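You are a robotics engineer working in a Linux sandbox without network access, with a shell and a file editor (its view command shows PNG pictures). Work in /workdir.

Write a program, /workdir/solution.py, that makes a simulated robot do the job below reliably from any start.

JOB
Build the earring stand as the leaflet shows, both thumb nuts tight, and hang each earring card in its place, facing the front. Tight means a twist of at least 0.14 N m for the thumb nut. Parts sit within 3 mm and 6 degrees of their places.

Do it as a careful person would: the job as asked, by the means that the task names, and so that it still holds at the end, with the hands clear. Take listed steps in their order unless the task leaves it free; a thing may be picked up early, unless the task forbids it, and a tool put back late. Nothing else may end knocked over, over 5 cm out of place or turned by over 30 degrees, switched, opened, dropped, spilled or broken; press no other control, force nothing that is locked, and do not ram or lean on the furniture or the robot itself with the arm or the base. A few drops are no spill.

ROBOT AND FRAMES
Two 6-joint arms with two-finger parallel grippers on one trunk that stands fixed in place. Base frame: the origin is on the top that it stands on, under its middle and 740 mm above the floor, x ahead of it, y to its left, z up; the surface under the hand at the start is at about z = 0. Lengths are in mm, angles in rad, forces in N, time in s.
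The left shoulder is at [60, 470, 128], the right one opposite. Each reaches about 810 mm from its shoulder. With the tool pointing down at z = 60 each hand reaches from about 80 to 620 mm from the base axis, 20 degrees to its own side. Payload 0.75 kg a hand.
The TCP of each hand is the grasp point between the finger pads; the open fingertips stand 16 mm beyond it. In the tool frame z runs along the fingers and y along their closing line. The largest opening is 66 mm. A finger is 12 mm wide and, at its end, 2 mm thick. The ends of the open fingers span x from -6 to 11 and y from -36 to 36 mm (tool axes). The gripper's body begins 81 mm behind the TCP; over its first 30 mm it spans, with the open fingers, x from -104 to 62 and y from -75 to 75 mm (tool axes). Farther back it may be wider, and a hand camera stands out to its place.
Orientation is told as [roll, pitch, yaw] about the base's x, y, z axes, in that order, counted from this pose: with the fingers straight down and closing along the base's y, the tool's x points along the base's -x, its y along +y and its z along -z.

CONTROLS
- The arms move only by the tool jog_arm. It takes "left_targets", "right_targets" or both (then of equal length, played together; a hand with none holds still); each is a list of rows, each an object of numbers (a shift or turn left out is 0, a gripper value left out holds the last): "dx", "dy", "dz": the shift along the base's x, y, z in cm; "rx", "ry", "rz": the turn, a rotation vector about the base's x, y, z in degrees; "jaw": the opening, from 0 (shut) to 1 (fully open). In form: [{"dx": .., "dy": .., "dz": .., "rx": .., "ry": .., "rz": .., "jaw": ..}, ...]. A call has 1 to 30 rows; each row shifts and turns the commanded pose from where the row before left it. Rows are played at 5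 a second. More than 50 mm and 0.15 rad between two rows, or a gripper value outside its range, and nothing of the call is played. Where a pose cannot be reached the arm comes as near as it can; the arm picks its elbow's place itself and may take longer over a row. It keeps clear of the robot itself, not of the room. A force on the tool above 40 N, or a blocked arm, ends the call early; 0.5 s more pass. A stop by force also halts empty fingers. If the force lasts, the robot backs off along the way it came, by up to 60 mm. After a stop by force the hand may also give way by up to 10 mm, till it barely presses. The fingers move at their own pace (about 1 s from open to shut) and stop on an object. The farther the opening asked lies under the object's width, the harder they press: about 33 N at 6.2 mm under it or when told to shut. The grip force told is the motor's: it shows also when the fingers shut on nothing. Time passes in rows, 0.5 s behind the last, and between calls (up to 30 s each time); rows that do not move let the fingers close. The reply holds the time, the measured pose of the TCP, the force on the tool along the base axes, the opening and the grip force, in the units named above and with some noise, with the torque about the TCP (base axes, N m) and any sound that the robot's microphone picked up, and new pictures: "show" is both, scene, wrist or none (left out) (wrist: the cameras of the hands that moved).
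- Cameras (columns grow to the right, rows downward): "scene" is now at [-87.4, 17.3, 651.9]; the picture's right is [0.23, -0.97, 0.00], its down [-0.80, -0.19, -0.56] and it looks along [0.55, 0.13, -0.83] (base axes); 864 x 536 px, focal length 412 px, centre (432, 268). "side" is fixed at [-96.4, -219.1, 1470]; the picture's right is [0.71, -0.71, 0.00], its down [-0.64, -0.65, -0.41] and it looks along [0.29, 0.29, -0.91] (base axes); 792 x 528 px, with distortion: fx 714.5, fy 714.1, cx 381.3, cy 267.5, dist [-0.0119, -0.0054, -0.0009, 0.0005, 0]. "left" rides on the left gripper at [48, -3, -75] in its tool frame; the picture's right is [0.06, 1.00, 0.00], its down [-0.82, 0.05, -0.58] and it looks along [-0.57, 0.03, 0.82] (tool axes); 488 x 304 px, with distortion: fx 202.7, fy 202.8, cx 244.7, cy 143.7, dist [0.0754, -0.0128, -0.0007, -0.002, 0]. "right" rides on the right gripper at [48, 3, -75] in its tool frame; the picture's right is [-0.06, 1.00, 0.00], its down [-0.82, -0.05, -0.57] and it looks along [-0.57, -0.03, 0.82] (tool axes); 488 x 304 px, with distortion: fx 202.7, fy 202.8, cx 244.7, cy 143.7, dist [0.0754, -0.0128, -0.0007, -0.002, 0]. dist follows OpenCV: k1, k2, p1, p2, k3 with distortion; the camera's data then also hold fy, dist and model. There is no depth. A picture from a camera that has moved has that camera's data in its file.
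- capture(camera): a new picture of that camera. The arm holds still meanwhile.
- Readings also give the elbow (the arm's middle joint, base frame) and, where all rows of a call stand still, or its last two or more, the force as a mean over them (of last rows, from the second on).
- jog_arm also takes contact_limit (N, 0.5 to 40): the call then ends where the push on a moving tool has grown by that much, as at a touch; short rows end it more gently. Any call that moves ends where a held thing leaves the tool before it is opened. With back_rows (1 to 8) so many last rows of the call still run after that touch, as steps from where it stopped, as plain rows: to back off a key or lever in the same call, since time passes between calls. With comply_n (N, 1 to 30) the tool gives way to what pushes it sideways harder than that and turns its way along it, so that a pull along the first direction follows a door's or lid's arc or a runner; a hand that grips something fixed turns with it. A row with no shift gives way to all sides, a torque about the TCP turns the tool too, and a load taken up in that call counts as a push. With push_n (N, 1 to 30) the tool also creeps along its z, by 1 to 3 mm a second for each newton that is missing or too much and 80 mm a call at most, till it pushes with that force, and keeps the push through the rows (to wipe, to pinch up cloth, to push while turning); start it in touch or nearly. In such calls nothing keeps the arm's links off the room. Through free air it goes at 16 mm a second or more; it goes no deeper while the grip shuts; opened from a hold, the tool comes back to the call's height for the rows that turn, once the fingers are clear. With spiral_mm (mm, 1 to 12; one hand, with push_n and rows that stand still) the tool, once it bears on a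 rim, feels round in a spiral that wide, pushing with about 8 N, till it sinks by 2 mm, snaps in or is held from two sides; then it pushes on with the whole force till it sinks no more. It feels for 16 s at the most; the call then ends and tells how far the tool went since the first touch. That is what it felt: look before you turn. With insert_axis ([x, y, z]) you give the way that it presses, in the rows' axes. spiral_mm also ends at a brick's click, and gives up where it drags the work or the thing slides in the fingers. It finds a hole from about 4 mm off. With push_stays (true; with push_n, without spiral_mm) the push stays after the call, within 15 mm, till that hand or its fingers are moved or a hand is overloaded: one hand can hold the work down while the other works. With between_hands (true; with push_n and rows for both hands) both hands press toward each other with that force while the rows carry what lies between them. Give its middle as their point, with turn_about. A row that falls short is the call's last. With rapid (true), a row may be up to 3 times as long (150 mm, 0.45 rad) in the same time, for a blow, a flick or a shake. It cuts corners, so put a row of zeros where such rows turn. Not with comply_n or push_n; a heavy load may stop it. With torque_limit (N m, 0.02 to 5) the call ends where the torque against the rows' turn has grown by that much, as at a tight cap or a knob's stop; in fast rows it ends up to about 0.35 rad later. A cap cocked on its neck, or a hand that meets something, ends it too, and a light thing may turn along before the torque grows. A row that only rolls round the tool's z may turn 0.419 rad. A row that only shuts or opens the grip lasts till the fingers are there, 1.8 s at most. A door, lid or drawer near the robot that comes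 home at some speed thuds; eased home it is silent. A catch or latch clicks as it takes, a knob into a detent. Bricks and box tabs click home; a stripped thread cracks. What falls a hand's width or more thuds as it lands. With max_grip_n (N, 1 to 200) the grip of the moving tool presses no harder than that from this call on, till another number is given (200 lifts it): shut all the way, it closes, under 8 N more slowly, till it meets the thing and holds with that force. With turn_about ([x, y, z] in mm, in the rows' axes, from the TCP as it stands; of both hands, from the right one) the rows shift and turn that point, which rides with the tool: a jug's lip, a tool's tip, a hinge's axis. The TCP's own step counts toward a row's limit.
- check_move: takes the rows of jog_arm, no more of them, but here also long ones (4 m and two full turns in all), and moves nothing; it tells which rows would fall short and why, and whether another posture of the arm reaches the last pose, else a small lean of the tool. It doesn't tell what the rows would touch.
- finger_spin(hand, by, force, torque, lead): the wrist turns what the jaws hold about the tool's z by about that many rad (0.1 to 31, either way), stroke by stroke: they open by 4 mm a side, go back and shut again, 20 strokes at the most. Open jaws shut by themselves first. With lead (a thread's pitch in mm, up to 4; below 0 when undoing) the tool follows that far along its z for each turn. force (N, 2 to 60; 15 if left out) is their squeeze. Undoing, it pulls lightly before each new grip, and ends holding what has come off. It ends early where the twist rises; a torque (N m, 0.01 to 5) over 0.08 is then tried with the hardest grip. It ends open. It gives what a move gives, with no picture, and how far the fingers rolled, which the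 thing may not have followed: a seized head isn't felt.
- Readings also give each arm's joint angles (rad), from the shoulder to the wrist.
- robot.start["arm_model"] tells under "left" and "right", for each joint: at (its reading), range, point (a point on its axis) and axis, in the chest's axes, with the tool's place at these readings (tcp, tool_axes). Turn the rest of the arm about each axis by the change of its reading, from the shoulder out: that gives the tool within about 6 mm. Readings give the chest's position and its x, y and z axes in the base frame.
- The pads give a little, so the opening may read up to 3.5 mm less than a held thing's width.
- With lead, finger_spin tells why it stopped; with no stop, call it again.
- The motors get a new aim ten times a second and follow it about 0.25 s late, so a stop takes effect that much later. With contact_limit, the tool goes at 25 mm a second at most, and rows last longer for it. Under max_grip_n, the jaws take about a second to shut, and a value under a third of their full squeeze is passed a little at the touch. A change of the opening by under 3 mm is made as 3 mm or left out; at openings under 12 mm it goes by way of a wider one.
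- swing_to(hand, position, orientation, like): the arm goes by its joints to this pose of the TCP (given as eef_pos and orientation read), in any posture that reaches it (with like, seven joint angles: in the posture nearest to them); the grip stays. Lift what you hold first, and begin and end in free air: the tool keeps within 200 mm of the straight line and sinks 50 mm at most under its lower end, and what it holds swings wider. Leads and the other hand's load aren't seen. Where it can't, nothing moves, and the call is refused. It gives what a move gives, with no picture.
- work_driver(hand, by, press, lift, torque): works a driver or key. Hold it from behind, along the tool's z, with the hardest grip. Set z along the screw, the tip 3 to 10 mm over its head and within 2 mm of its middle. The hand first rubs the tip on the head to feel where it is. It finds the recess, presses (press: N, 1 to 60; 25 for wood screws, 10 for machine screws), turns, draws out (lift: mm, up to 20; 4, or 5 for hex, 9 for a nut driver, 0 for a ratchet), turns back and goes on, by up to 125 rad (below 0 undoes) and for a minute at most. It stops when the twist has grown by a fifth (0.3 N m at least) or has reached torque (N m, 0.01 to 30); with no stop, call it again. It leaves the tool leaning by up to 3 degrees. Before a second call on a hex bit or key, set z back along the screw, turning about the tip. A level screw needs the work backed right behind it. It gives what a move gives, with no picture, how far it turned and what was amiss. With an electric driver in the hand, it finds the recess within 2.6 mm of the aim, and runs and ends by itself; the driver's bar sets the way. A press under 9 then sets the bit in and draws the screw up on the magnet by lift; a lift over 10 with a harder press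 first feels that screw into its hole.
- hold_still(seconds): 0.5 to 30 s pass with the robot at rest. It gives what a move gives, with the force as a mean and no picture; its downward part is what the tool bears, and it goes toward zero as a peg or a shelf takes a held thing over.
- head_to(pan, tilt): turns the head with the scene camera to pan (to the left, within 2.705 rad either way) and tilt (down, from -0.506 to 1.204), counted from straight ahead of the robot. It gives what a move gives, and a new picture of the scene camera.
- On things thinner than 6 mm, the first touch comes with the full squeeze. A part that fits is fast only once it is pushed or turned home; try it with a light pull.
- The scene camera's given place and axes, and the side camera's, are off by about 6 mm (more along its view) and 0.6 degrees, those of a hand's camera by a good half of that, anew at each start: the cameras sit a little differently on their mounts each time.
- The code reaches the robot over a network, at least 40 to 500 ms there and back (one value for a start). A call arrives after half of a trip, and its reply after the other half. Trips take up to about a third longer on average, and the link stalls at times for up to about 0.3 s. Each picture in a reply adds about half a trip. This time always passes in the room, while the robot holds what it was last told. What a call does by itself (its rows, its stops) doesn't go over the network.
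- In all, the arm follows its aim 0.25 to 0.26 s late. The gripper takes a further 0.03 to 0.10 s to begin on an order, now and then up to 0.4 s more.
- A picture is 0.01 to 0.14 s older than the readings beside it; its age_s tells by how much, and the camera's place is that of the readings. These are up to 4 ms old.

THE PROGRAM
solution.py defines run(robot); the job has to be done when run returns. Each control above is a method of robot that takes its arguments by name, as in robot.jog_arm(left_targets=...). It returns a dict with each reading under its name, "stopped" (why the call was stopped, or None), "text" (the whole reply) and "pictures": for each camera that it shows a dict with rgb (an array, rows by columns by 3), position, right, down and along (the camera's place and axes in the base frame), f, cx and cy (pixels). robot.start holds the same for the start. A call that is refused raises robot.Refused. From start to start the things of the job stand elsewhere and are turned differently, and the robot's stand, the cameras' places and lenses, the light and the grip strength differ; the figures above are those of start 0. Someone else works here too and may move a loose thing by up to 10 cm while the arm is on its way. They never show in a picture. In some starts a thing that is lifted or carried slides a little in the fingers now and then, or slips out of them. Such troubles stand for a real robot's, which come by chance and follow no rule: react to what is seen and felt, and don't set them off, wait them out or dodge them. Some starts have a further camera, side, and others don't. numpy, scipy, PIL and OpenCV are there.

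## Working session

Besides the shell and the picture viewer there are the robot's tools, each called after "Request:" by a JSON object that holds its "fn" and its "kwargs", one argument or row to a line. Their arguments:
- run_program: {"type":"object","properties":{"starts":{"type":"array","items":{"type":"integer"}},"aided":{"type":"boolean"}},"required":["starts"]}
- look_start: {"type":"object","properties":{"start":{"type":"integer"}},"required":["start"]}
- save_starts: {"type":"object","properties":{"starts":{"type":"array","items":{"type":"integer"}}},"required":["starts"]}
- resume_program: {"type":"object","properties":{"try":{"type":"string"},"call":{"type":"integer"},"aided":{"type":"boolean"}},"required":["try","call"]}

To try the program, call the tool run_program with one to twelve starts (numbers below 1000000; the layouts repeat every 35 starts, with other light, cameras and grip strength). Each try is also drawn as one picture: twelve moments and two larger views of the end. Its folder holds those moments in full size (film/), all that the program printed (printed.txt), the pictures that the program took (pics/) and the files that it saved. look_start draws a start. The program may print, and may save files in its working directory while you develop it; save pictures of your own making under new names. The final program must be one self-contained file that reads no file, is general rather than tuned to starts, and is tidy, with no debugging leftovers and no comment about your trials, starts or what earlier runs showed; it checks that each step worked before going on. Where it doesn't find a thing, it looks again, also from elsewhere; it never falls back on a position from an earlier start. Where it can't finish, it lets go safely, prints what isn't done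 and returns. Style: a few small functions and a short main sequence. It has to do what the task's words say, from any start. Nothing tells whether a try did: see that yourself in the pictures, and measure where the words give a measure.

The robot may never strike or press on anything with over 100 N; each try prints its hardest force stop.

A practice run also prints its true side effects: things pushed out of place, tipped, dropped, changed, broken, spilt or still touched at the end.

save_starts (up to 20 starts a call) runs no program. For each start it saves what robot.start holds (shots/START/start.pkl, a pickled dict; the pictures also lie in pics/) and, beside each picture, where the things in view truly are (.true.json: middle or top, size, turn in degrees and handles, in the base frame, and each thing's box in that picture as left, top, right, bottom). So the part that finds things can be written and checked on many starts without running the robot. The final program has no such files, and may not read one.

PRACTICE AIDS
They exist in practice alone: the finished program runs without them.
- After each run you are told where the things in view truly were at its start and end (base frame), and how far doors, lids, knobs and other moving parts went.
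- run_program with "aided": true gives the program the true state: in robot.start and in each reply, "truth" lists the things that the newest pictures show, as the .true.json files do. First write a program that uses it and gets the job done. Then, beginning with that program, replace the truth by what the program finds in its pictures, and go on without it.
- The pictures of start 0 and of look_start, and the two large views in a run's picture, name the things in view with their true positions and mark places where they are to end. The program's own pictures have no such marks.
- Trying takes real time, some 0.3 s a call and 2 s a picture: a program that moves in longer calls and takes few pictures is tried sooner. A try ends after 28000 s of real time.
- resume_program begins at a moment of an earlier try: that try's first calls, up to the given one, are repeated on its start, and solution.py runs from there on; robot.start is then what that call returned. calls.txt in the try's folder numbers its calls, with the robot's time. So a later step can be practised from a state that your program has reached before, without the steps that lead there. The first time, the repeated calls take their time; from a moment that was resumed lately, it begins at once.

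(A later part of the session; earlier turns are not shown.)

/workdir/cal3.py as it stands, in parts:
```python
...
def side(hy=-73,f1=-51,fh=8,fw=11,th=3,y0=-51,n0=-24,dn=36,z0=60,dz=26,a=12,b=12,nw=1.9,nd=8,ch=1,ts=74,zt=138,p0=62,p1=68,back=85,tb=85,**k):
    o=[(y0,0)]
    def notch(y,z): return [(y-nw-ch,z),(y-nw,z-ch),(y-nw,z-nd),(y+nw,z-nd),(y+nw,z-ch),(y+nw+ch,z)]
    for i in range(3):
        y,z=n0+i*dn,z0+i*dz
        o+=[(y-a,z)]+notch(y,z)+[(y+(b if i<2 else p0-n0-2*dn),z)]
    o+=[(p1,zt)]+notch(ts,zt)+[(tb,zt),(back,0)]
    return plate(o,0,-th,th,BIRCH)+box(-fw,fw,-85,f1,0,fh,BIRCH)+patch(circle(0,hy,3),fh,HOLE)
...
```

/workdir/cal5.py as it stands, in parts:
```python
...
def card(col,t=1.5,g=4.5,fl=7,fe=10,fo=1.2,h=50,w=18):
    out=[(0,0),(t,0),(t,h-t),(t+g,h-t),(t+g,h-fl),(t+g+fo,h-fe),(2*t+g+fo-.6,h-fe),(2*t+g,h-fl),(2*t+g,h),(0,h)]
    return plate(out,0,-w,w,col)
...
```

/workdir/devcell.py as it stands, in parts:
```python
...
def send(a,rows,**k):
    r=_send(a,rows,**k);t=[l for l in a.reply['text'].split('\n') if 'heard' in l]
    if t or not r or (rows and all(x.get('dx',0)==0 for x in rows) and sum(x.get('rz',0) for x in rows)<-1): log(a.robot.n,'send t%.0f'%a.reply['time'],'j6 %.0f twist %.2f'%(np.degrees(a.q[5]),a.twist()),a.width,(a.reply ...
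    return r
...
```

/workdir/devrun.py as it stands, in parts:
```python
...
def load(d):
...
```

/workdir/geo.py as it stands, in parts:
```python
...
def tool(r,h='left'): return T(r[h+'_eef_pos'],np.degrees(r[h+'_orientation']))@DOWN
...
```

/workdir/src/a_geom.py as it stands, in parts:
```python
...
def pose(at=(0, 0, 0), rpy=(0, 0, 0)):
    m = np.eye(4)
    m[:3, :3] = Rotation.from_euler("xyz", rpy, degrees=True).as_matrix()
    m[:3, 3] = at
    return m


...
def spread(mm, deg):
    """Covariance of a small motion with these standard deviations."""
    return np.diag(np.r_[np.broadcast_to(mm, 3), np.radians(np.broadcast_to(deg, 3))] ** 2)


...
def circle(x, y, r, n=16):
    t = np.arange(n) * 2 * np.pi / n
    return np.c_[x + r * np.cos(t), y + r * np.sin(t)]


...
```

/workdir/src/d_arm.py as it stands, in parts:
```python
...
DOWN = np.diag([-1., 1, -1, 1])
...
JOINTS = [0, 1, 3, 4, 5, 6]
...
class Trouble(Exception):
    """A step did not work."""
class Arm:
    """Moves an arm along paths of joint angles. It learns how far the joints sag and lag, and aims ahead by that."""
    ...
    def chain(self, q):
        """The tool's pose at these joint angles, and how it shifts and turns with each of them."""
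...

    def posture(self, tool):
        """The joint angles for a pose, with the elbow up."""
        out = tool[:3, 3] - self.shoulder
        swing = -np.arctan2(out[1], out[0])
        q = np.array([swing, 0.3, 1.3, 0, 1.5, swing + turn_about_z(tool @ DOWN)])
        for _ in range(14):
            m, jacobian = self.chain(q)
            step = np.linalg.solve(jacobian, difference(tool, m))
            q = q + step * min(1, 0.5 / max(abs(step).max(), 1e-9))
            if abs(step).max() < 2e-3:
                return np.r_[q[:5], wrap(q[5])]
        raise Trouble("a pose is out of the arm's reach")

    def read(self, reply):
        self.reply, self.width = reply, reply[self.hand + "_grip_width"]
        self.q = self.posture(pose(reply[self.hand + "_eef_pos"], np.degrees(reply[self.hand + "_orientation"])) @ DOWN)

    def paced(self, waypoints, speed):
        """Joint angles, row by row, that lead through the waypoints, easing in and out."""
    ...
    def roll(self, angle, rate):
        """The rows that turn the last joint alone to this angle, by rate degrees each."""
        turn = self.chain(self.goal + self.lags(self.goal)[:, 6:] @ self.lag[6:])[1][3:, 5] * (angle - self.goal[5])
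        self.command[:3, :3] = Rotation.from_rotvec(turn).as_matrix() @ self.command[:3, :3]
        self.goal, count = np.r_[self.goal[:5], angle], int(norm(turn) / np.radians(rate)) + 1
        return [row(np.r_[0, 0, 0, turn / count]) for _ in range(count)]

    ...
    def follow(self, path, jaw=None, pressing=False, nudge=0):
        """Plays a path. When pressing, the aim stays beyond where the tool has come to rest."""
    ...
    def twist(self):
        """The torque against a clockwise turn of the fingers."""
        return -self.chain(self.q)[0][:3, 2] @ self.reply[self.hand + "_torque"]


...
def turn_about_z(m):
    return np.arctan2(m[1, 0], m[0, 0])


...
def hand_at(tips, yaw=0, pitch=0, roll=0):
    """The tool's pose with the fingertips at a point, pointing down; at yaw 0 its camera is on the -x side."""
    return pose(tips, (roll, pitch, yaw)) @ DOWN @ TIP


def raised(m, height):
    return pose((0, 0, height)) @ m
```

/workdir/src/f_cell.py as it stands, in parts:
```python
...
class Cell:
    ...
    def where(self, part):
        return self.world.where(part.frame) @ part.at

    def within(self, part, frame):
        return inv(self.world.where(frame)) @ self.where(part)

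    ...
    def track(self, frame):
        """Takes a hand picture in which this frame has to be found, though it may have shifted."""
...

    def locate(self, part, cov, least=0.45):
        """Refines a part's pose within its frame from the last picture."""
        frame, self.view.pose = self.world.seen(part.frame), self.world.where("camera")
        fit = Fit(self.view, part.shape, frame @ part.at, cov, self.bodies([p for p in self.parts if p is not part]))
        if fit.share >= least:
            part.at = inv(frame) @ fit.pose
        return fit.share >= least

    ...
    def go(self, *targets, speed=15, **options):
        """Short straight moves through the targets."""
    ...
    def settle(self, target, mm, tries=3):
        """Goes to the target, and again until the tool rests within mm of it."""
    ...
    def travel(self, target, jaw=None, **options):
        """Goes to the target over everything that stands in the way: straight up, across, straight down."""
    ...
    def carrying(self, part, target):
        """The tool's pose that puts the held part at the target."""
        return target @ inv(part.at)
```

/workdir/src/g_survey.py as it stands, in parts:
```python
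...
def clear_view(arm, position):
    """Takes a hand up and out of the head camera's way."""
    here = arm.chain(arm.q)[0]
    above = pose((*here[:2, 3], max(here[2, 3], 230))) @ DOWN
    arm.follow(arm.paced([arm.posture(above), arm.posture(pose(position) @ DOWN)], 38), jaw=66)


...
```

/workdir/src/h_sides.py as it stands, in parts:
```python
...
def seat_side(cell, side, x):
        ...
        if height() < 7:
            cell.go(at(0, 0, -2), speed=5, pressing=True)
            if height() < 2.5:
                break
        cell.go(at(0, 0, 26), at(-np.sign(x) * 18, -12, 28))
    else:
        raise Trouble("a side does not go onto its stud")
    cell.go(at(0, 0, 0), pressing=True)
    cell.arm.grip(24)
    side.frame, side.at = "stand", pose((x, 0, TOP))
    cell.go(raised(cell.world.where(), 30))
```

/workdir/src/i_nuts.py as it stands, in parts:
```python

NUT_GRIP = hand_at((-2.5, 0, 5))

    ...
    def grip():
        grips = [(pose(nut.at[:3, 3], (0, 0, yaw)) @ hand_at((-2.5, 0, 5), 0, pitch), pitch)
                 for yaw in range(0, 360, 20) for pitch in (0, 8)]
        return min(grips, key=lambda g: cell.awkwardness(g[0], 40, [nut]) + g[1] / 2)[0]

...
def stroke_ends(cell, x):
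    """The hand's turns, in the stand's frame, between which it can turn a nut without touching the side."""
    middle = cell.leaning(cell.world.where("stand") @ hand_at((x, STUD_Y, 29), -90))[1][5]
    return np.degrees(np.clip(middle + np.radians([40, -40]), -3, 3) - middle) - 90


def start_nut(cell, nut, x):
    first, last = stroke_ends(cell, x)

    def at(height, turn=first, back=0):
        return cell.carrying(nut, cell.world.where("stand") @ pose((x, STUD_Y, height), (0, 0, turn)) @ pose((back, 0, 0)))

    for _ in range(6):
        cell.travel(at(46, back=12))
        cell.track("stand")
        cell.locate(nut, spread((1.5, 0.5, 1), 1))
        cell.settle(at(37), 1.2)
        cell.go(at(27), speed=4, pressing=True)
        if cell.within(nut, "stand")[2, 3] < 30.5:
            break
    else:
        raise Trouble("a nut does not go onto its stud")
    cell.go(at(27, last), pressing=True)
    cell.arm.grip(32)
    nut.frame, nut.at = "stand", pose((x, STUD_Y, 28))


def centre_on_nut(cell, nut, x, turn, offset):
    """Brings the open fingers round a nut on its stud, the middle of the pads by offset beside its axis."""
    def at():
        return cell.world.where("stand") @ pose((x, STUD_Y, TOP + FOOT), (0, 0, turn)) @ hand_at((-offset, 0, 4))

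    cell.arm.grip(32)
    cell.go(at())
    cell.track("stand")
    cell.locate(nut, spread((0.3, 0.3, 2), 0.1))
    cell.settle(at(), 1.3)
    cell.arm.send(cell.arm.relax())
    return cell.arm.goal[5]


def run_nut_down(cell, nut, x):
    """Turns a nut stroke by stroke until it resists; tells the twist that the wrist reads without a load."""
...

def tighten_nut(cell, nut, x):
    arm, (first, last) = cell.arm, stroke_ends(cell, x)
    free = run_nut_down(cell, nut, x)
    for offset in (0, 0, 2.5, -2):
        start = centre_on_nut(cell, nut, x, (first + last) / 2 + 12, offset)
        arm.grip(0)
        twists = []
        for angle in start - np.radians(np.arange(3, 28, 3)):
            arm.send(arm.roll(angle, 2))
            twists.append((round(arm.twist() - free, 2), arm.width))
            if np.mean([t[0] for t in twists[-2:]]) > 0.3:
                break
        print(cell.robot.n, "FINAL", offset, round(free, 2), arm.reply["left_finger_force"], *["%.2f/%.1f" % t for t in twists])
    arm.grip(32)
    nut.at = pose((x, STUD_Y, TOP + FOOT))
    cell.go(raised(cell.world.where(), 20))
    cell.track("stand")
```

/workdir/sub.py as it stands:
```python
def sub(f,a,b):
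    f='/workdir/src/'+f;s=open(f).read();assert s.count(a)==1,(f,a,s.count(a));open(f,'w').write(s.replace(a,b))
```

```bash
cd /workdir; cat src/k_tray.py src/l_cards.py src/m_main.py; cat devcell.py dev.py; cat lg.py ov.py sub.py simlay.py
```

```text
MAST = np.r_[np.insert(circle(0, 0, 60), 2, 20, 1), np.insert(circle(0, 0, 30), 2, 300, 1)]
CARD_REACH = 570


def tray_room(cell, places, hand):
    """For each place: the free room round the tray, and round a square of half-width hand above it."""
    points = np.r_[cell.obstacles([part for part in cell.parts if part.frame == "tray"])[0], MAST]
    gaps = abs((points[:, :2] - places[:, None]) @ cell.world.where("tray")[:2, :2]).max(-1)
    return (gaps - np.interp(points[:, 2], (60, 115), (80, hand))).min(-1)


def tray_shift(cell):
    """The straight pull, about along the tray, after which the cards are best in reach with room for the hand."""
    tray, pulls = cell.world.where("tray"), []
    corners = np.array(rectangle(-56, 56, -56, 56)) @ tray[:2, :2].T - cell.arm.shoulder[:2]
    for angle in range(-24, 25, 3):
        places = place(tray @ pose(rpy=(0, 0, angle)), [(0, -k, 0) for k in range(0, 330, 10)])[:, :2]
        room = np.minimum(tray_room(cell, places, 95), places[:, 1] + 70)
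        tolls = np.cumsum(1 + 10 * (np.maximum(25 - room, 0) / 19) ** 3)
        beyond = np.maximum(norm(places[:, None] + corners, axis=-1).max(-1) - CARD_REACH, 0)
        marks = tolls + beyond + 1.5 * np.maximum(15 - tray_room(cell, places, 130), 0) + abs(angle) / 3
        pulls.append((marks.min(), places[marks.argmin()]))
    return place(inv(tray), (*min(pulls, key=lambda pull: pull[0])[1], 0))


def slide_tray(cell, start, end, jaw, shift):
    """Lowers the fingers to the start and takes the tray along to the end, both in the tray's frame."""
    cell.travel(raised(cell.world.where("tray") @ start, 50), jaw=jaw)
    cell.track("tray")
    tray = cell.world.where("tray")
    cell.settle(raised(tray @ start, 42), 2)
    cell.go(tray @ start)
    cell.go(tray @ end, speed=12, pressing=True)
    cell.world.put("tray", tray @ pose(shift), 6, 3)
    backed = pose(-13 * tray[:3, :3] @ unit(shift)) @ cell.world.where()
    cell.go(backed, raised(backed, 45))
    middle = cell.world.where("tray")[:3, 3]
    azimuth = np.degrees(np.arctan2(*(middle - cell.arm.shoulder)[1::-1]))
    views = [looking_at(middle, 230, azimuth + aside, 65) for aside in (0, 30, -30)]
    cell.travel(min(views, key=lambda view: cell.awkwardness(view, 66)), jaw=66)
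    cell.track("tray")


def fetch_tray(cell, trail):
    """Draws the tray into reach, with a fingertip behind the foot of its middle card; notes where it has stood."""
    on_tray = [part for part in cell.parts if part.frame == "tray"]
    for _ in range(4):
        tray, shift = cell.world.where("tray"), tray_shift(cell)
        if norm(shift) < 25:
            return
        places = [tray @ pose(share * shift) for share in np.linspace(0, 1, 6)]
        grips = [(hand_at((0, 2, 23), yaw, pitch), abs(pitch) / 4) for yaw in (0, 180) for pitch in (0, -8, 8, -16, 16)]
        grip = min(grips, key=lambda g: g[1] + max(cell.awkwardness(m @ g[0], 28, on_tray) for m in places))[0]
        trail.append(tray)
        slide_tray(cell, grip, pose(shift + (0, -19, 0)) @ grip, 28, shift)
    raise Trouble("the tray does not come nearer")


def return_tray(cell, home):
    """Pushes the tray back by its near edge; the hand leans away from the mast at first."""
    for _ in range(4):
        shift = (inv(cell.world.where("tray")) @ home)[:3, 3]
        if shift[1] < 25:
            return
        slant = np.clip(shift[0] / shift[1], -0.45, 0.45)
        shift[0] = slant * shift[1]
        slide_tray(cell, hand_at((-80 * slant, -100, 10), 90, 12), hand_at(shift + (-80 * slant, -86, 10), 90, -8),
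                   66, shift)
    raise Trouble("the tray does not go back")


CARD_ROWS = [("pink", "black", "pink"), ("teal", "cream", "teal"), ("black", "cream", "black")]  # from the lowest rail up


def card_seat(column, row):
    y, z = NOTCHES[row]
    return pose((52 * (column - 1), y, TOP + z + 6))


def card_grip(cell, card, seat):
    """The easiest way to hold a card by its hook, both in the tray and at its place."""
    cards, stand = [part for part in cell.parts if part.name in CARDS], cell.world.where("stand")
    work = cards + [part for part in cell.parts if part.frame == "stand"]
    ways = []
    for yaw in (0, 180):
        for pitch in (0, -5, 5, -10, 10, -15, 15):
            grip = hand_at((0, 0, -2.4), yaw, pitch)
            mark = (cell.awkwardness(raised(cell.where(card) @ grip, 10), 26, cards)
                    + cell.awkwardness(raised(stand @ seat @ grip, 15), 14, work))
            ways.append((mark + abs(pitch) / 4, grip))
    return min(ways, key=lambda way: way[0])[1]


def take_card(cell, card, grip):
    cell.travel(raised(cell.where(card) @ grip, 22), jaw=26)
    cell.track("tray")
    cell.locate(card, moved(spread((3, 0.3, 0.4), (4, 0.3, 0.3)), pose((0, -3, -44))))
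    target = pose(cell.where(card)[:3, 3], (0, 0, np.degrees(turn_about_z(cell.where(card))))) @ grip
    cell.settle(raised(target, 9), 1.5)
    cell.settle(target, 1.2)
    cell.seize(card, 7.3)
    card.at = inv(grip)
    cell.go(raised(cell.world.where(), 18), speed=6)


def hang_card(cell, card, seat):
    """Brings the card's back up to the rail, then lowers its hook over it; under the sign, the hand leans forward."""
    lean = 6 if seat[1, 3] > 40 else 0

    def at(height, back):
        return cell.carrying(card, cell.world.where("stand") @ seat @ pose((0, back - lean / 5, height), (lean, 0, 0)))

    cell.travel(at(22, -8))
    for _ in range(4):
        cell.track("stand")
        cell.locate(card, moved(spread((1.5, 0.3, 1), (2, 2, 0.5)), np.eye(4)))
        cell.settle(at(15, -3), 1.2)
        cell.go(at(13, 0.5), at(1, 0.3), speed=4, pressing=True)
        if cell.within(card, "stand")[2, 3] < seat[2, 3] + 4:
            break
        cell.go(at(15, 0), at(22, -8))
    else:
        raise Trouble(f"the {card.name} card does not go onto its rail")
    cell.arm.grip(13)
    card.frame, card.at = "stand", seat
    cell.go(cell.world.where() @ pose((0, 0, -22)))
    cell.track("stand")
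    cell.locate(card, spread((2.5, 0.7, 1), (2, 0.5, 0.5)))


# ---------------------------------------------------------------- the job

def named(cell, name):
    return [part for part in cell.parts if part.name == name]


def fit_side(cell, side, x):
    if side.frame == "rack":
        take_side(cell, side)
    seat_side(cell, side, x)


def fit_nut(cell, nut, x):
    if nut.frame == "table":
        take_nut(cell, nut)
    if nut.frame == "tool":
        start_nut(cell, nut, x)
    tighten_nut(cell, nut, x)


def fit_bar(cell, bar, y, z):
    if bar.frame == "rack":
        bar.at, bar.grip, bar.seat = bar_grip(cell, bar, pose((0, y, TOP + z - 14)))
        take_bar(cell, bar, bar.grip)
    if bar.frame == "tool":
        seat_bar(cell, bar, bar.seat)
    nudge_bar(cell, bar, bar.seat, bar.grip)


def fit_card(cell, card, seat):
    if card.frame == "tray":
        take_card(cell, card, card_grip(cell, card, seat))
    if card.frame == "tool":
        hang_card(cell, card, seat)


def look_round(cell):
    """Takes the hand out of the way and finds everything anew."""
    cell.go(raised(cell.world.where(), 30))
    cell.travel(pose((200, 640, 270)) @ DOWN)
    view = head_view(cell)
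    for frame in World.FLAT:
        m = find(view, shape_of(cell, frame), cell.world.where(frame)[:2, 3], 130, seen_from(cell, view, frame), 1.0)
        print(frame, m is not None and d6(inv(cell.world.where(frame)) @ m).round())
        if m is not None:
            cell.world.put(frame, m, 8, 1.5)
    loose = [nut for nut in named(cell, "nut") if nut.frame == "table"]
    for nut in loose:
        nut.at = pose((0, 0, -100))
    for nut, m in zip(loose, find_nuts(cell, view, (300, 150), 300)):
        nut.at = m
        print("nut", m[:3, 3].round())


def attempt(cell, step, *arguments):
    for _ in range(3):
        try:
            return step(cell, *arguments)
        except Trouble as trouble:
            print(cell.robot.n, "TROUBLE", step.__name__, trouble)
            if cell.arm.width < 1 and any(part.frame == "tool" for part in cell.parts):
                head_view(cell)
                cell.look()
                raise
            look_round(cell)
    raise Trouble("gave up")


def steps(cell):
    survey(cell)
    for side, x in zip(named(cell, "side"), (SIDE_X, -SIDE_X)):
        yield fit_side, side, x
    for nut, x in zip(named(cell, "nut"), (SIDE_X, -SIDE_X)):
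        yield fit_nut, nut, x
    for bar, (y, z) in zip(named(cell, "rail") + named(cell, "sign"), NOTCHES):
        yield fit_bar, bar, y, z
    trail = []
    yield fetch_tray, trail
    for row in (2, 1, 0):
        for column, colour in enumerate(CARD_ROWS[row]):
            yield fit_card, next(card for card in named(cell, colour) if card.frame == "tray"), card_seat(column, row)
    for home in trail[::-1]:
        yield return_tray, home
    yield inspect, (0, 14, 100), 200
"development harness: logging, overlays, checkpoints"
import sys; sys.path.insert(0,'/workdir')
import dev,copy
from dev import *
from devrun import Rec
from exlib import aim
P=lambda t:pose(t['centre'][:2]+[0],(0,0,t['yaw']))
def log(*a):
    with open('log.txt','a') as f: print(*a,file=f)
def d6(m): v=to_vec(m);return np.r_[v[:3],np.degrees(v[3:])]
_look,_observe,_locate,_follow,_grip=Cell.look,Cell.observe,Cell.locate,Arm.follow,Arm.grip
def snap(c):
    W=c.world
    pickle.dump((c.robot.n,W.where('camera'),W.where(),c.arm.width,[(p.name,p.frame,c.where(p)) for p in c.parts]),open('states.pkl','ab'))
def look(c,*frames):
    out=_look(c,*frames);snap(c);return out
def observe(c,frame,*a,**k):
    W=c.world;g=inv(W.where())@W.where(frame);r=_observe(c,frame,*a,**k);e=difference(inv(g),inv(W.where(frame))@W.where())
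    log(c.robot.n,'  observe',frame,'%.2f'%r,-e[:3].round(1),-np.degrees(e[3:]).round(1));return r
def locate(c,part,*a,**k):
    g=part.at;r=_locate(c,part,*a,**k);log(c.robot.n,'  locate',part.name,part.frame,r,'%.2f/%d'%(dev.LAST.share,dev.LAST.count),d6(inv(g)@part.at).round(1));snap(c);return r
def follow(a,path,*b,**k):
    _follow(a,path,*b,**k)
    if len(path):
        e=difference(a.chain(a.q)[0],a.chain(path[-1])[0])
        log(a.robot.n,a.hand[0],'t%.0f'%a.reply['time'],'rows',len(path),a.chain(a.q)[0][:3,3].round(),'err',e[:3].round(1),np.degrees(e[3:]).round(1),'F',a.reply[a.hand+'_force'],'w',a.width,a.reply['stopped'] or '')
_send=Arm.send
def send(a,rows,**k):
    r=_send(a,rows,**k);t=[l for l in a.reply['text'].split('\n') if 'heard' in l]
    if t or not r or (rows and all(x.get('dx',0)==0 for x in rows) and sum(x.get('rz',0) for x in rows)<-1): log(a.robot.n,'send t%.0f'%a.reply['time'],'j6 %.0f twist %.2f'%(np.degrees(a.q[5]),a.twist()),a.width,(a.reply['stopped'] or '')[:75],*t)
    return r
Arm.send=send
def grip(a,*b,**k):
    _grip(a,*b,**k);log(a.robot.n,'grip',b,a.width,a.reply[a.hand+'_finger_force'])
_fit=Fit.__init__
def fit(f,*a,**k): _fit(f,*a,**k);dev.LAST=f
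Fit.__init__=fit
Cell.look,Cell.observe,Cell.locate,Arm.follow,Arm.grip=look,observe,locate,follow,grip
def checkpoint(c,tag,quiet=False):
    rb=c.robot;n=rb.n;c.robot=c.arm.robot=None;v,c.view=c.view,None
    if hasattr(c,'right'): c.right.robot=None
    pickle.dump((n,c),open('cp_%s.pkl'%tag,'wb'));c.robot=c.arm.robot=rb;c.view=v
    if hasattr(c,'right'): c.right.robot=rb
    if not quiet: print('checkpoint',tag,n)
def restore(robot,d,tag):
    n,c=pickle.load(open('/workdir/runs/%s/cp_%s.pkl'%(d,tag),'rb'));rb=Rec(robot,n);c.robot=c.arm.robot=rb
    if hasattr(c,'right'): c.right.robot=rb
    return c
TRAY_ORDER=(('black','cream','teal'),('cream','pink','black'),('black','teal','pink'))
slot=lambda i,j:pose((56*i,56*j,6),(-1.3,0,0))@pose((0,3.15,48.4))
def aided_cell(robot):
    rb=Rec(robot);c=Cell(rb);c.right=Arm(rb,'right');T=rb.start['truth']
    by=lambda n:[t for t in T if t['name']==n]
    c.world.put('stand',P(by('earring stand base')[0]),3,1)
    c.world.put('rack',P(min(by('stepped side'),key=lambda t:t['centre'][1])),3,1)
    cards=by('earring card');c.world.put('tray',pose([*np.mean([t['centre'][:2] for t in cards],0),0],(0,0,cards[0]['yaw']))@pose((0,-3,0)),3,1)
    c.add('base',BASE,'stand');c.add('rack',RACK,'rack');c.add('tray',TRAY,'tray')
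    for x in (0,-40): c.add('side',SIDE,'rack',pose((x,-2,16)))
    for x in (114,88,62): c.add('rail',RAIL,'rack',pose((x,-8,22),(0,0,90)))
    c.add('sign',SIGN,'rack',pose((36,-8,22),(0,0,90)))
    for j,r in enumerate(TRAY_ORDER):
        for i,k in enumerate(r): c.add(k,CARDS[k],'tray',slot(i-1,j-1))
    return c
def right_to(c,m,**k):
    a=c.right;a.follow(a.paced([a.posture(m)],35),**k)
def show(c,t,d,az,el):
    try: right_to(c,aim(t,d,az,el,18),show='wrist')
    except Trouble: log('unreachable show')
def calib(c):
    S=c.world.where('stand')
    c.travel(aim(S[:3,3],260,0,75,15));c.look('tool','stand','rack','tray')
    c.travel(aim(S[:3,3],230,60,70,15),jaw=35);c.look('tool','stand','rack')
    c.travel(aim(S[:3,3],240,-80,70,15),jaw=66);c.look('stand','tray')
def watch(rb):
    "logs true jumps of things between pictures (aided runs)"
    put=rb.put;last={}
    def put2(name,kw,r):
        put(name,kw,r)
        for t in r.get('truth') or []:
            if t['name']=='earring stand base':
                p=np.r_[t['centre'][:2],t['yaw']]
                if 'p' in last and norm(p-last['p'])>3: log(rb.n,'TRUE base moved',(p-last['p']).round())
                last['p']=p
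    rb.put=put2;return rb
def main(robot,start=None):
    import traceback
    dev.print=lambda *a:log(*a);dev.d6=d6
    c=Cell(watch(Rec(robot)));k=0;out=[]
    try:
        for step in steps(c):
            log(c.robot.n,'STEP',k,step[0].__name__);checkpoint(c,k,quiet=True)
            try:
                if step[0]==fit_card and not any(p.name=='rail' and p.frame=='stand' and abs(p.at[1,3]-step[2][1,3])<5 for p in c.parts): raise Trouble('no rail')
                attempt(c,*step)
            except Trouble as e:
                out.append('%d@%d %s'%(k,c.robot.n,str(e)[:40]));log(c.robot.n,'FAILED',k,e)
                held=[p for p in c.parts if p.frame=='tool']
                if k<2 or (held and c.arm.width>1): break
                for p in held: p.frame,p.at='table',pose((0,0,-200))
                c.go(raised(c.world.where(),30))
            k+=1
    except Exception as e: log(traceback.format_exc());out.append('CRASH %d %r'%(k,e))
    print(out)
import glob,pickle,sys,os,time
for _f in sorted(glob.glob('/workdir/src/[a-z]_*.py')): exec(compile(open(_f).read(),_f,'exec'))
from geo import save,tile,grid,lgd,tool,Cam,rectify
def overlay(v,bodies,s=2,crop=None,fits=(),rot=True,gain=1.3):
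    im=cv2.resize(np.clip(v.rgb*gain,0,255).astype(np.uint8),None,fx=s,fy=s,interpolation=cv2.INTER_CUBIC)
    d=v.draw(bodies)
    cols=[(0,255,255),(255,0,255),(255,255,255),(255,255,0)]
    for k,(sh,m) in enumerate(bodies):
        if not sh.edges: continue
        if sh.faces and tuple(sh.faces[0][2])==MASK:
            mk=cv2.resize((d[1][d[0]]==k).astype(np.uint8),None,fx=s,fy=s,interpolation=0); im[(mk>0)&(cv2.erode(mk,np.ones((3,3)))==0)]=(255,128,0); continue
        p,n,c=v.edge_points(sh,m,d,step=2.5 if s<4 else 1.5)
        for u in v.pixels(place(m,p)):
            x,y=np.rint((u+.5)*s-.5).astype(int)
            if 0<=x<im.shape[1] and 0<=y<im.shape[0]: im[y,x]=cols[k%4]
    for f in fits:
        if f.share>0:
            for u,q in zip(v.pixels(place(f.pose,f.points)),f.match):
                if q<.25: cv2.circle(im,tuple(np.rint((u+.5)*s-.5).astype(int).tolist()),1,(255,0,0),-1)
    if rot and v.size[0]==488: im=im[::-1,::-1]
    if crop: im=im[crop[1]*s:crop[3]*s,crop[0]*s:crop[2]*s]
    return im
def locate(shape,points):
    e=np.array(shape.edges);a=e[:,0];d=e[:,1]-a
    t=np.clip(((points[:,None]-a)*d).sum(2)/np.maximum((d*d).sum(1),1e-9),0,1)
    k=norm(points[:,None]-a-t[...,None]*d,axis=2).argmin(1)
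    return k,t[np.arange(len(k)),k][:,None]
def bundle(build,par,sig,items,iters=(3,2,2,1.5,1,1,.8,.8),psig=(5,2)):
    """items: list of [view,pose,others]; par dict; sig dict of free params"""
    par=dict(par);p0=dict(par);names=list(sig);n=len(names);g0=[it[1].copy() for it in items]
    for width in iters:
        sh=build(**par);E=np.array(sh.edges)
        dE=[(np.array(build(**{**par,k:par[k]+.01}).edges)-E)/.01 for k in names]
        H=np.zeros((n+6*len(items),)*2);b=np.zeros(len(H));info=[]
        for j,(v,m,oth) in enumerate(items):
            P,N,C=v.edge_points(sh,m,v.draw([(sh,m),*oth]),step=3)
            k,t=locate(sh,P);S=v.slopes(m,P,N)
            J=np.c_[np.array([((d[k,0]*(1-t)+d[k,1]*t)*S[:,:3]).sum(1) for d in dE]).T.reshape(len(P),n),S]
            st,wh=v.edge_strength(v.pixels(place(m,P)),N,C,8)
            fit=st*np.exp(-.5*(wh/width)**2);kk=fit.argmax(1);rr=np.arange(len(P));w=fit[rr,kk]/(fit[rr,kk]+.2)*4
            idx=np.r_[:n,n+6*j:n+6*j+6];H[np.ix_(idx,idx)]+=J.T@(J*w[:,None]);b[idx]+=J.T@(w*wh[rr,kk])
            W=inv(spread(*psig));H[n+6*j:n+6*j+6,n+6*j:n+6*j+6]+=W;b[n+6*j:n+6*j+6]-=W@to_vec(inv(g0[j])@m)
            info.append((round(float(fit[rr,kk].mean()),2),round(float(np.sqrt((w*wh[rr,kk]**2).sum()/w.sum())),2)))
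        for i,k in enumerate(names): H[i,i]+=1/sig[k]**2;b[i]-=(par[k]-p0[k])/sig[k]**2
        x=np.linalg.solve(H,b)
        for i,k in enumerate(names): par[k]+=x[i]
        for j,it in enumerate(items): it[1]=it[1]@from_vec(x[n+6*j:n+6*j+6])
    sd=np.sqrt(np.diag(inv(H)))
    print(' '.join('%s=%.2f(%.2f)'%(k,par[k],sd[i]) for i,k in enumerate(names)));print(info)
    return par
"lg.py RUN from to [filter-out regex]: compact log"
import sys,glob,re
d=glob.glob('/workdir/runs/%s_start%s'%tuple((sys.argv[1]+':*').split(':')[:2]))[0];a,b=int(sys.argv[2]),int(sys.argv[3]);skip=sys.argv[4] if len(sys.argv)>4 else 'observe tool|grip'
n=0;tw=[]
for l in open(d+'/log.txt'):
    m=re.match(r'(\d+) ',l)
    if m: n=int(m[1])
    if not a<=n<=b or re.search(skip,l): continue
    m=re.match(r'\d+ send t\d+ j6 \S+ twist (\S+) (\S+) $',l)
    if m: tw.append(m[1][-3:]+('' if float(m[2])>20 else '/'+m[2]));continue
    if tw: print('   tw',*tw);tw=[]
    l=re.sub(r'(?<=[\[ ])-?0\.(?=[ \]])','0',l);l=re.sub(r'\. ',' ',l);l=re.sub(r'\s+',' ',l).replace('[ ','[').replace(' ]',']').replace('.]',']').replace(', ',' ').replace('observe','ob').replace('locate','lo').replace('rows ','r').replace(' l t',' t')
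    print(l[:170])
"ov.py RUN [calls...] : hand pictures with the program's belief drawn over them"
from dev import *
from devrun import load
d=glob.glob('runs/%s_start%s'%tuple((sys.argv[1]+':*').split(':')[:2]))[0];args=[a for a in sys.argv[2:] if '=' not in a];opt=dict(a.split('=') for a in sys.argv[2:] if '=' in a)
S={};f=open(d+'/states.pkl','rb')
while True:
    try: s=pickle.load(f);S[s[0]]=s
    except EOFError: break
L=load(d);n0=L[0].get('n0',0)
SH={'base':BASE,'rack':RACK,'tray':TRAY,'side':SIDE,'rail':RAIL,'sign':SIGN,'nut':NUT,**CARDS}
ims=[];s=int(opt.get('s',2));crop=eval(opt.get('crop','None'))
for n in ([int(a) for a in args] or sorted(S)):
    r=L[n-n0]
    if n in S and 'left' in r['pictures']:
        _,cam,tool_,w,parts=S[n];v=View(r['pictures']['left']);v.pose=cam;B=[(SH[k],inv(cam)@m) for k,fr,m in parts if k in SH]
        d_=v.draw(B+[(fingers(w),inv(cam)@tool_)])
        im=cv2.resize(np.clip(v.rgb*float(opt.get('g',1.2)),0,255).astype(np.uint8),None,fx=s,fy=s,interpolation=cv2.INTER_CUBIC)
        for (sh,m),(k,fr,_) in zip(B,[p for p in parts if p[0] in SH]):
            if opt.get('raw'): break
            for u in v.pixels(place(m,v.edge_points(sh,m,d_,step=3 if s<4 else 1.5)[0])):
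                x,y=np.rint((u+.5)*s-.5).astype(int)
                if 0<=x<im.shape[1]-1 and 0<=y<im.shape[0]-1: im[y:y+1+(s>2),x:x+1+(s>2)]=(255,0,255) if fr=='tool' else (0,255,255)
        im=im[::-1,::-1]
    elif not r['pictures']: continue
    else:
        k=list(r['pictures'])[0];im=r['pictures'][k]['rgb'];im=cv2.resize(im if k=='scene' else im[::-1,::-1],None,fx=s,fy=s,interpolation=cv2.INTER_CUBIC)
    if crop: im=im[crop[1]*s:crop[3]*s,crop[0]*s:crop[2]*s]
    im=im.copy();cv2.putText(im,str(n),(3,20),0,.7,(255,0,0),2);ims.append(im)
save(tile(ims,int(opt.get('c',2))))
def sub(f,a,b):
    f='/workdir/src/'+f;s=open(f).read();assert s.count(a)==1,(f,a,s.count(a));open(f,'w').write(s.replace(a,b))
from dev import *
LY=pickle.load(open('/workdir/layouts.pkl','rb'))
def mk(s,stage=0):
    class R: start=pickle.load(open('/workdir/shots/%d/start.pkl'%s,'rb'))
    c=Cell(R);list_parts(c);l=LY[s]
    for k in ('stand','rack','tray'): c.world.put(k,l[k],1,1)
    c.add('leaflet',LEAFLET,'table',l['leaflet'])
    for m in l['nuts']: c.add('nut',NUT,'table',m)
    by=lambda n:[p for p in c.parts if p.name==n]
    if stage>=1:
        for p,x in zip(by('side'),(-85,85)): p.frame,p.at='stand',pose((x,0,TOP))
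    if stage>=2:
        for p,x in zip(by('nut'),(-85,85)): p.frame,p.at='stand',pose((x,STUD_Y,24))
    if stage>=3:
        for p,(y,z) in zip(by('rail')+by('sign'),NOTCHES): p.frame,p.at='stand',pose((0,y,TOP+z-14))
    return c,by
def room(c,m,w,but=()):
    cols,ob=c.hand_columns(w),c.obstacles(but)
    return max([k for k in range(-6,41,2) if c.lift_needed(m,cols,ob,k)<=0],default=-9)
```

```bash
cd /workdir; python3 - <<'E'
from sub import sub
sub('d_arm.py','''    def posture(self, tool):
        """The joint angles for a pose, with the elbow up."""
        out = tool[:3, 3] - self.shoulder
        swing = -np.arctan2(out[1], out[0])
        q = np.array([swing, 0.3, 1.3, 0, 1.5, swing + turn_about_z(tool @ DOWN)])
''','''    def posture(self, tool, q=None):
        """The joint angles for a pose: those nearest to q, or else with the elbow up."""
        if q is None:
            swing = -np.arctan2(*(tool[:3, 3] - self.shoulder)[1::-1])
            q = np.array([swing, 0.3, 1.3, 0, 1.5, swing + turn_about_z(tool @ DOWN)])
''')
sub('d_arm.py','''        self.q = self.posture(pose(reply[self.hand + "_eef_pos"], np.degrees(reply[self.hand + "_orientation"])) @ DOWN)
''','''        tool = pose(reply[self.hand + "_eef_pos"], np.degrees(reply[self.hand + "_orientation"])) @ DOWN
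        self.q = self.posture(tool, np.array(reply[self.hand + "_joint angles"])[JOINTS])
''')
sub('g_survey.py','''    here = arm.chain(arm.q)[0]
    above = pose((*here[:2, 3], max(here[2, 3], 230))) @ DOWN
    arm.follow(arm.paced([arm.posture(above), arm.posture(pose(position) @ DOWN)], 38), jaw=66)
''','''    arm.follow(arm.paced([arm.q - (0, 0.15, 0, 0, -0.15, 0), arm.posture(pose(position) @ DOWN)], 38), jaw=66)
''')
E
cat > t17.py <<'E'
from dev import *
for s in range(35):
    class R: start=pickle.load(open('/workdir/shots/%d/start.pkl'%s,'rb'))
    o=[]
    for h,p in (('right',(330,-450,240)),('left',(200,640,270))):
        a=Arm(R,h);path=a.paced([a.q-(0,.15,0,0,-.15,0),a.posture(pose(p)@DOWN)],38);P=np.array([a.chain(q)[0][:3,3] for q in path])
        o+=[a.chain(a.q)[0][:3,3].round(),'zmin',P[:,2].min().round(),'xmax',P[:,0].max().round(),np.abs(a.q-np.array(R.start[h+'_joint angles'])[JOINTS]).max().round(3)]
    if s%3==0: print(s,*o)
print(R.start['arm_model']['right']['axis'],R.start['arm_model']['right']['point'],R.start['arm_model']['right']['range'])
E
python3 t17.py; cat devrun.py; python3 - <<'E'
import json
for t in json.load(open('/workdir/shots/3/pics/000_scene.true.json')) if True else []:
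    print(str(t)[:150])
E
```

```text
0 [ 401. -594.  197.] zmin 205.0 xmax 394.0 0.001 [306. 354. 287.] zmin 270.0 xmax 298.0 0.001
3 [286.   8. 210.] zmin 221.0 xmax 390.0 0.001 [289. 345. 256.] zmin 264.0 xmax 280.0 0.002
6 [ 395. -610.  202.] zmin 211.0 xmax 388.0 0.002 [298. 294. 320.] zmin 270.0 xmax 291.0 0.002
9 [347. -53. 230.] zmin 240.0 xmax 388.0 0.003 [349. 341. 250.] zmin 258.0 xmax 341.0 0.001
12 [ 395. -470.  202.] zmin 210.0 xmax 388.0 0.002 [363. 400. 234.] zmin 243.0 xmax 355.0 0.001
15 [ 395. -470.  202.] zmin 210.0 xmax 388.0 0.002 [265. 324. 329.] zmin 270.0 xmax 266.0 0.002
18 [286. -10. 209.] zmin 220.0 xmax 377.0 0.003 [340. 339. 276.] zmin 270.0 xmax 331.0 0.001
21 [ 395. -469.  202.] zmin 210.0 xmax 388.0 0.002 [360. 366. 272.] zmin 270.0 xmax 351.0 0.002
24 [ 395. -470.  202.] zmin 210.0 xmax 388.0 0.002 [347. 462. 242.] zmin 251.0 xmax 337.0 0.001
27 [ 395. -469.  202.] zmin 211.0 xmax 388.0 0.001 [407. 362. 241.] zmin 250.0 xmax 399.0 0.002
30 [ 400. -595.  197.] zmin 206.0 xmax 394.0 0.0 [272. 319. 334.] zmin 270.0 xmax 271.0 0.002
33 [ 389. -623.  199.] zmin 209.0 xmax 382.0 0.002 [304. 288. 328.] zmin 270.0 xmax 297.0 0.001
[[0.0, 0.0, 1.0], [-0.837, 0.5471, 0.0], [0.0, 0.0, 0.0], [-0.837, 0.5471, 0.0], [0.493, 0.7543, 0.4336], [-0.8372, 0.5468, 0.0007], [-0.0118, -0.0168, -0.9998]] [[60.0, -470.0, -48.0], [60.0, -470.0, 0.0], [60.0, -470.0, 0.0], [205.6, -247.3, 150.8], [304.2, -96.4, 237.6], [353.5, -21.0, 280.9], [352.3, -22.7, 176.2]] [[-3.05433, 3.05433], [-1.81514, 1.22173], [0.0, 0.0], [0.03491, 3.10669], [-3.05433, 3.05433], [-1.8326, 2.19911], [-3.05433, 3.05433]]
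import pickle,sys,os,traceback
class Rec:
    "records every reply (without pixels) for offline replay"
    def __init__(s,rb,n=0):
        s.rb=rb;s.Refused=rb.Refused;s.start=rb.start;s.f=open('rec.pkl','wb');s.n=n;s.put('start',{},{**rb.start,'n0':n})
    def put(s,name,kw,r):
        import cv2
        r=dict(r);r['pictures']={c:{**p,'rgb':cv2.imencode('.png',p['rgb'])[1]} for c,p in r.get('pictures',{}).items()}
        pickle.dump((name,kw,r),s.f);s.f.flush()
    def __getattr__(s,name):
        def call(**kw):
            r=getattr(s.rb,name)(**kw);s.n+=1;s.put(name,kw,r);return r
        return call
def load(d):
    import cv2
    out=[];f=open(d+'/rec.pkl','rb')
    while True:
        try: n,kw,r=pickle.load(f)
        except EOFError: return out
        for p in r['pictures'].values(): p['rgb']=cv2.imdecode(p['rgb'],1)
        r['call']=n;r['kw']=kw;out.append(r)
time_s
things
```

```bash
cd /workdir; python3 - <<'E'
import re
s=open('src/i_nuts.py').read()
a=s.index('def start_nut');b=s.index('def centre_on_nut')
s=s[:a]+'''def start_nut(cell, nut, x):
    """Sets the held nut on its stud, pecking round where it stays on top, and gives it a first turn."""
    (first, last), held = stroke_ends(cell, x), nut.at

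    def at(height, dx=0, dy=0, turn=first):
        return cell.carrying(nut, cell.world.where("stand") @ pose((x, STUD_Y, height), (0, 0, turn)) @ pose((dx, dy, 0)))

    for ring in (1.3, 1.8, 1.3):
        cell.travel(at(46, 12))
        cell.track("stand")
        nut.at = held
        cell.locate(nut, spread((1.5, 0.5, 1), 1))
        for aside in [(0, 0), *circle(0, 0, ring, 5)]:
            cell.settle(at(38, *aside), 1.2)
            cell.go(at(27, *aside), speed=4, pressing=True)
            if cell.within(nut, "stand")[2, 3] < 31.3:
                cell.go(at(27, *aside, last), pressing=True)
                cell.release(nut, 32, "stand", pose((x, STUD_Y, 28)))
                return
            cell.go(at(38, *aside))
    raise Trouble("a nut does not go onto its stud")


'''+s[b:]
a=s.index('def tighten_nut')
s=s[:a]+'''def wrench_nut(cell, nut, x):
    """Turns a seated nut on by small steps, until the pads slip over its facets; tells the highest twist read."""
    arm, start, twists = cell.arm, centre_on_nut(cell, nut, x, np.mean(stroke_ends(cell, x)) + 20, 0), [0, 0]
    arm.grip(0)
    for angle in start - np.radians(np.arange(4, 41, 3)):
        arm.send(arm.roll(angle, 2))
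        twists.append(arm.twist() * (arm.width > 19.7))
        if np.mean(twists[-2:]) > 0.32:
            break
    arm.grip(32)
    print(cell.robot.n, "FINAL", arm.reply["left_finger_force"], np.round(twists, 2))
    return np.convolve(twists, (0.5, 0.5)).max()


def tighten_nut(cell, nut, x):
    for _ in range(4):
        free = run_nut_down(cell, nut, x)
        if min(wrench_nut(cell, nut, x) for _ in range(2)) - free >= TIGHT:
            break
    else:
        raise Trouble("a nut does not get tight")
    nut.at = pose((x, STUD_Y, TOP + FOOT))
    cell.go(raised(cell.world.where(), 20))
'''
s=s.replace("NUT_GRIP = hand_at((-2.5, 0, 5))","TIGHT = 0.14  # N m")
open('src/i_nuts.py','w').write(s)
from sub import sub
sub('f_cell.py','''    def locate(self, part''','''    def release(self, part, width, frame, at):
        self.arm.grip(width)
        part.frame, part.at = frame, at

    def locate(self, part''')
sub('h_sides.py','''    cell.arm.grip(24)
    side.frame, side.at = "stand", pose((x, 0, TOP))
''','''    cell.release(side, 24, "stand", pose((x, 0, TOP)))
''')
sub('l_cards.py','''    cell.arm.grip(13)
    card.frame, card.at = "stand", seat
''','''    cell.release(card, 13, "stand", seat)
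''')
E
grep -h FINAL runs/027_start{6,13,4,10}/log.txt | cut -c1-200; grep -n "stopped\|torque" runs/027_start6/log.txt | head -5
```

```text
146 FINAL 0 0.05 33.4 0.10/20.5 0.11/20.5 0.11/20.5 0.09/20.5 0.18/20.5 0.17/20.5 0.24/20.5 0.15/20.5 0.30/20.5
161 FINAL 0 0.05 33.0 0.21/20.8 0.19/20.8 0.15/20.8 0.15/20.8 0.10/20.8 0.07/20.5 -0.02/20.2 0.20/20.2 0.19/20.2
178 FINAL 2.5 0.05 32.9 0.19/20.8 0.18/20.8 0.19/20.8 0.13/20.8 0.08/20.8 0.09/20.8 0.02/20.5 0.07/20.5 0.12/20.5
193 FINAL -2 0.05 32.8 0.24/20.5 0.18/20.8 0.19/20.8 0.14/20.8 0.18/20.8 0.10/20.8 0.11/20.5 0.02/20.5 0.12/20.5
302 FINAL 0 0.05 33.0 0.03/20.5 0.07/20.5 0.12/20.5 0.07/20.5 0.16/20.5 0.13/20.5 0.12/20.5 0.27/20.5 0.19/20.5
318 FINAL 0 0.05 33.2 0.23/20.8 0.17/20.8 0.18/20.8 0.15/20.8 0.13/20.8 0.07/20.8 0.03/20.5 0.11/20.5 0.13/20.5
333 FINAL 2.5 0.05 33.2 0.24/20.5 0.23/20.8 0.19/20.8 0.16/20.8 0.14/20.8 0.12/20.8 0.07/20.8 0.06/20.5 0.09/20.5
348 FINAL -2 0.05 33.3 0.18/20.5 0.27/20.5 0.25/20.8 0.25/20.8 0.15/20.8 0.12/20.8 0.09/20.8 0.07/20.8 0.05/20.5
145 FINAL 0 0.05 33.1 0.13/20.5 0.14/20.5 0.20/20.5 0.17/20.5 0.20/20.5 0.22/20.7 0.20/20.7 0.20/20.7 0.14/20.7
160 FINAL 0 0.05 33.1 0.09/20.7 0.06/20.7 0.05/20.5 0.16/20.5 0.21/20.5 0.21/20.5 0.22/20.7 0.20/20.7 0.19/20.7
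175 FINAL 2.5 0.05 33.6 0.13/20.7 0.07/20.7 0.04/20.5 0.03/20.5 0.15/20.2 0.20/20.2 0.22/20.5 0.23/20.5 0.23/20.7
191 FINAL -2 0.05 33.2 0.19/20.7 0.09/20.7 0.09/20.7 0.01/20.5 0.06/20.5 0.16/20.5 0.27/20.5 0.28/20.7 0.19/20.7
299 FINAL 0 0.06 32.6 0.07/20.7 0.08/20.7 0.12/20.7 0.16/20.7 0.09/20.7 0.03/20.7 0.07/20.7 0.04/20.7 0.02/20.5
315 FINAL 0 0.06 33.1 0.12/20.5 0.11/20.5 0.17/20.5 0.17/20.5 0.21/20.5 0.15/20.7 0.22/20.7 0.13/20.7 0.12/20.7
331 FINAL 2.5 0.06 33.0 0.03/20.7 -0.00/20.5 0.09/20.2 0.20/20.2 0.23/20.2 0.25/20.5 0.18/20.5 0.17/20.7 -0.06/20.5
347 FINAL -2 0.06 33.0 0.10/20.7 0.06/20.7 0.05/20.5 0.06/20.5 0.12/20.5 0.22/20.5 0.22/20.7 0.23/20.7 0.18/20.7
142 FINAL 0 0.05 26.1 0.10/20.5 0.18/20.5 0.15/20.5 0.15/20.5 0.17/20.5 0.14/20.8 0.13/20.8 0.11/20.8 0.13/20.8
157 FINAL 0 0.05 26.3 0.04/20.8 -0.02/20.5 0.09/20.5 0.06/20.5 0.17/20.5 0.16/20.8 0.15/20.8 0.12/20.8 0.06/20.8
172 FINAL 2.5 0.05 26.1 0.07/20.8 0.07/20.8 0.01/20.5 0.03/20.5 0.10/20.5 0.12/20.5 0.14/20.5 0.16/20.5 0.12/20.8
187 FINAL -2 0.05 25.4 0.11/20.8 0.10/20.8 0.00/20.8 0.06/20.5 0.09/20.5 0.17/20.5 0.18/20.5 0.16/20.8 0.13/20.8
319 FINAL 0 0.04 26.0 0.04/20.5 0.06/20.5 0.11/20.5 0.09/20.5 0.09/20.5 0.11/20.5 0.17/20.5 0.12/20.5 0.16/20.8
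334 FINAL 0 0.04 25.9 0.13/20.8 0.12/20.8 0.07/20.8 0.02/20.8 0.02/20.8 0.07/20.5 0.13/20.5 0.15/20.5 0.19/20.5
349 FINAL 2.5 0.04 25.4 0.11/20.8 0.09/20.8 0.08/20.8 0.12/20.8 0.04/20.8 0.07/20.5 0.07/20.5 0.10/20.5 0.16/20.5
364 FINAL -2 0.04 26.6 0.15/20.8 0.09/20.8 0.08/20.8 0.06/20.8 0.08/20.8 0.03/20.8 0.04/20.5 0.10/20.5 0.16/20.5
179 FINAL 0 0.05 33.3 0.11/20.4 0.12/20.4 0.16/20.4 0.20/20.4 0.17/20.5 0.22/20.5 0.25/20.5 0.22/20.5 0.22/20.7
194 FINAL 0 0.05 33.0 0.14/20.8 0.08/20.8 0.08/20.7 0.04/20.5 0.09/20.4 0.16/20.4 0.20/20.4 0.22/20.5 0.20/20.5
209 FINAL 2.5 0.05 33.1 0.13/20.8 0.11/20.8 0.10/20.7 0.06/20.5 0.03/20.5 0.11/20.4 0.19/20.3 0.27/20.3 0.15/20.4
225 FINAL -2 0.05 33.4 0.18/20.8 0.12/20.8 0.10/20.8 0.12/20.7 0.07/20.5 0.04/20.5 0.12/20.4 0.17/20.4 0.22/20.5
331 FINAL 0 0.04 33.7 0.08/20.8 0.07/20.7 0.08/20.5 0.10/20.4 0.12/20.4 0.12/20.4 0.15/20.4 0.23/20.4 0.27/20.4
346 FINAL 0 0.04 32.9 0.25/20.5 0.23/20.7 0.17/20.8 0.15/20.8 0.14/20.8 0.14/20.8 0.08/20.7 0.05/20.5 0.11/20.4
361 FINAL 2.5 0.04 33.5 0.18/20.4 0.23/20.5 0.20/20.5 0.21/20.8 0.20/20.8 0.12/20.8 0.14/20.8 0.08/20.7 0.07/20.5
377 FINAL -2 0.04 33.1 0.12/20.4 0.17/20.4 0.21/20.5 0.24/20.7 0.15/20.8 0.20/20.8 0.20/20.8 0.13/20.8 0.09/20.7
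121:131 send t277 j6 -30 twist -0.15 20.5 stopped in row 4 (left hand): the torque grew by the amount asked; the comm
259:286 send t541 j6 -15 twist -0.17 20.2 stopped in row 4 (left hand): the torque grew by the amount asked; the comm
```

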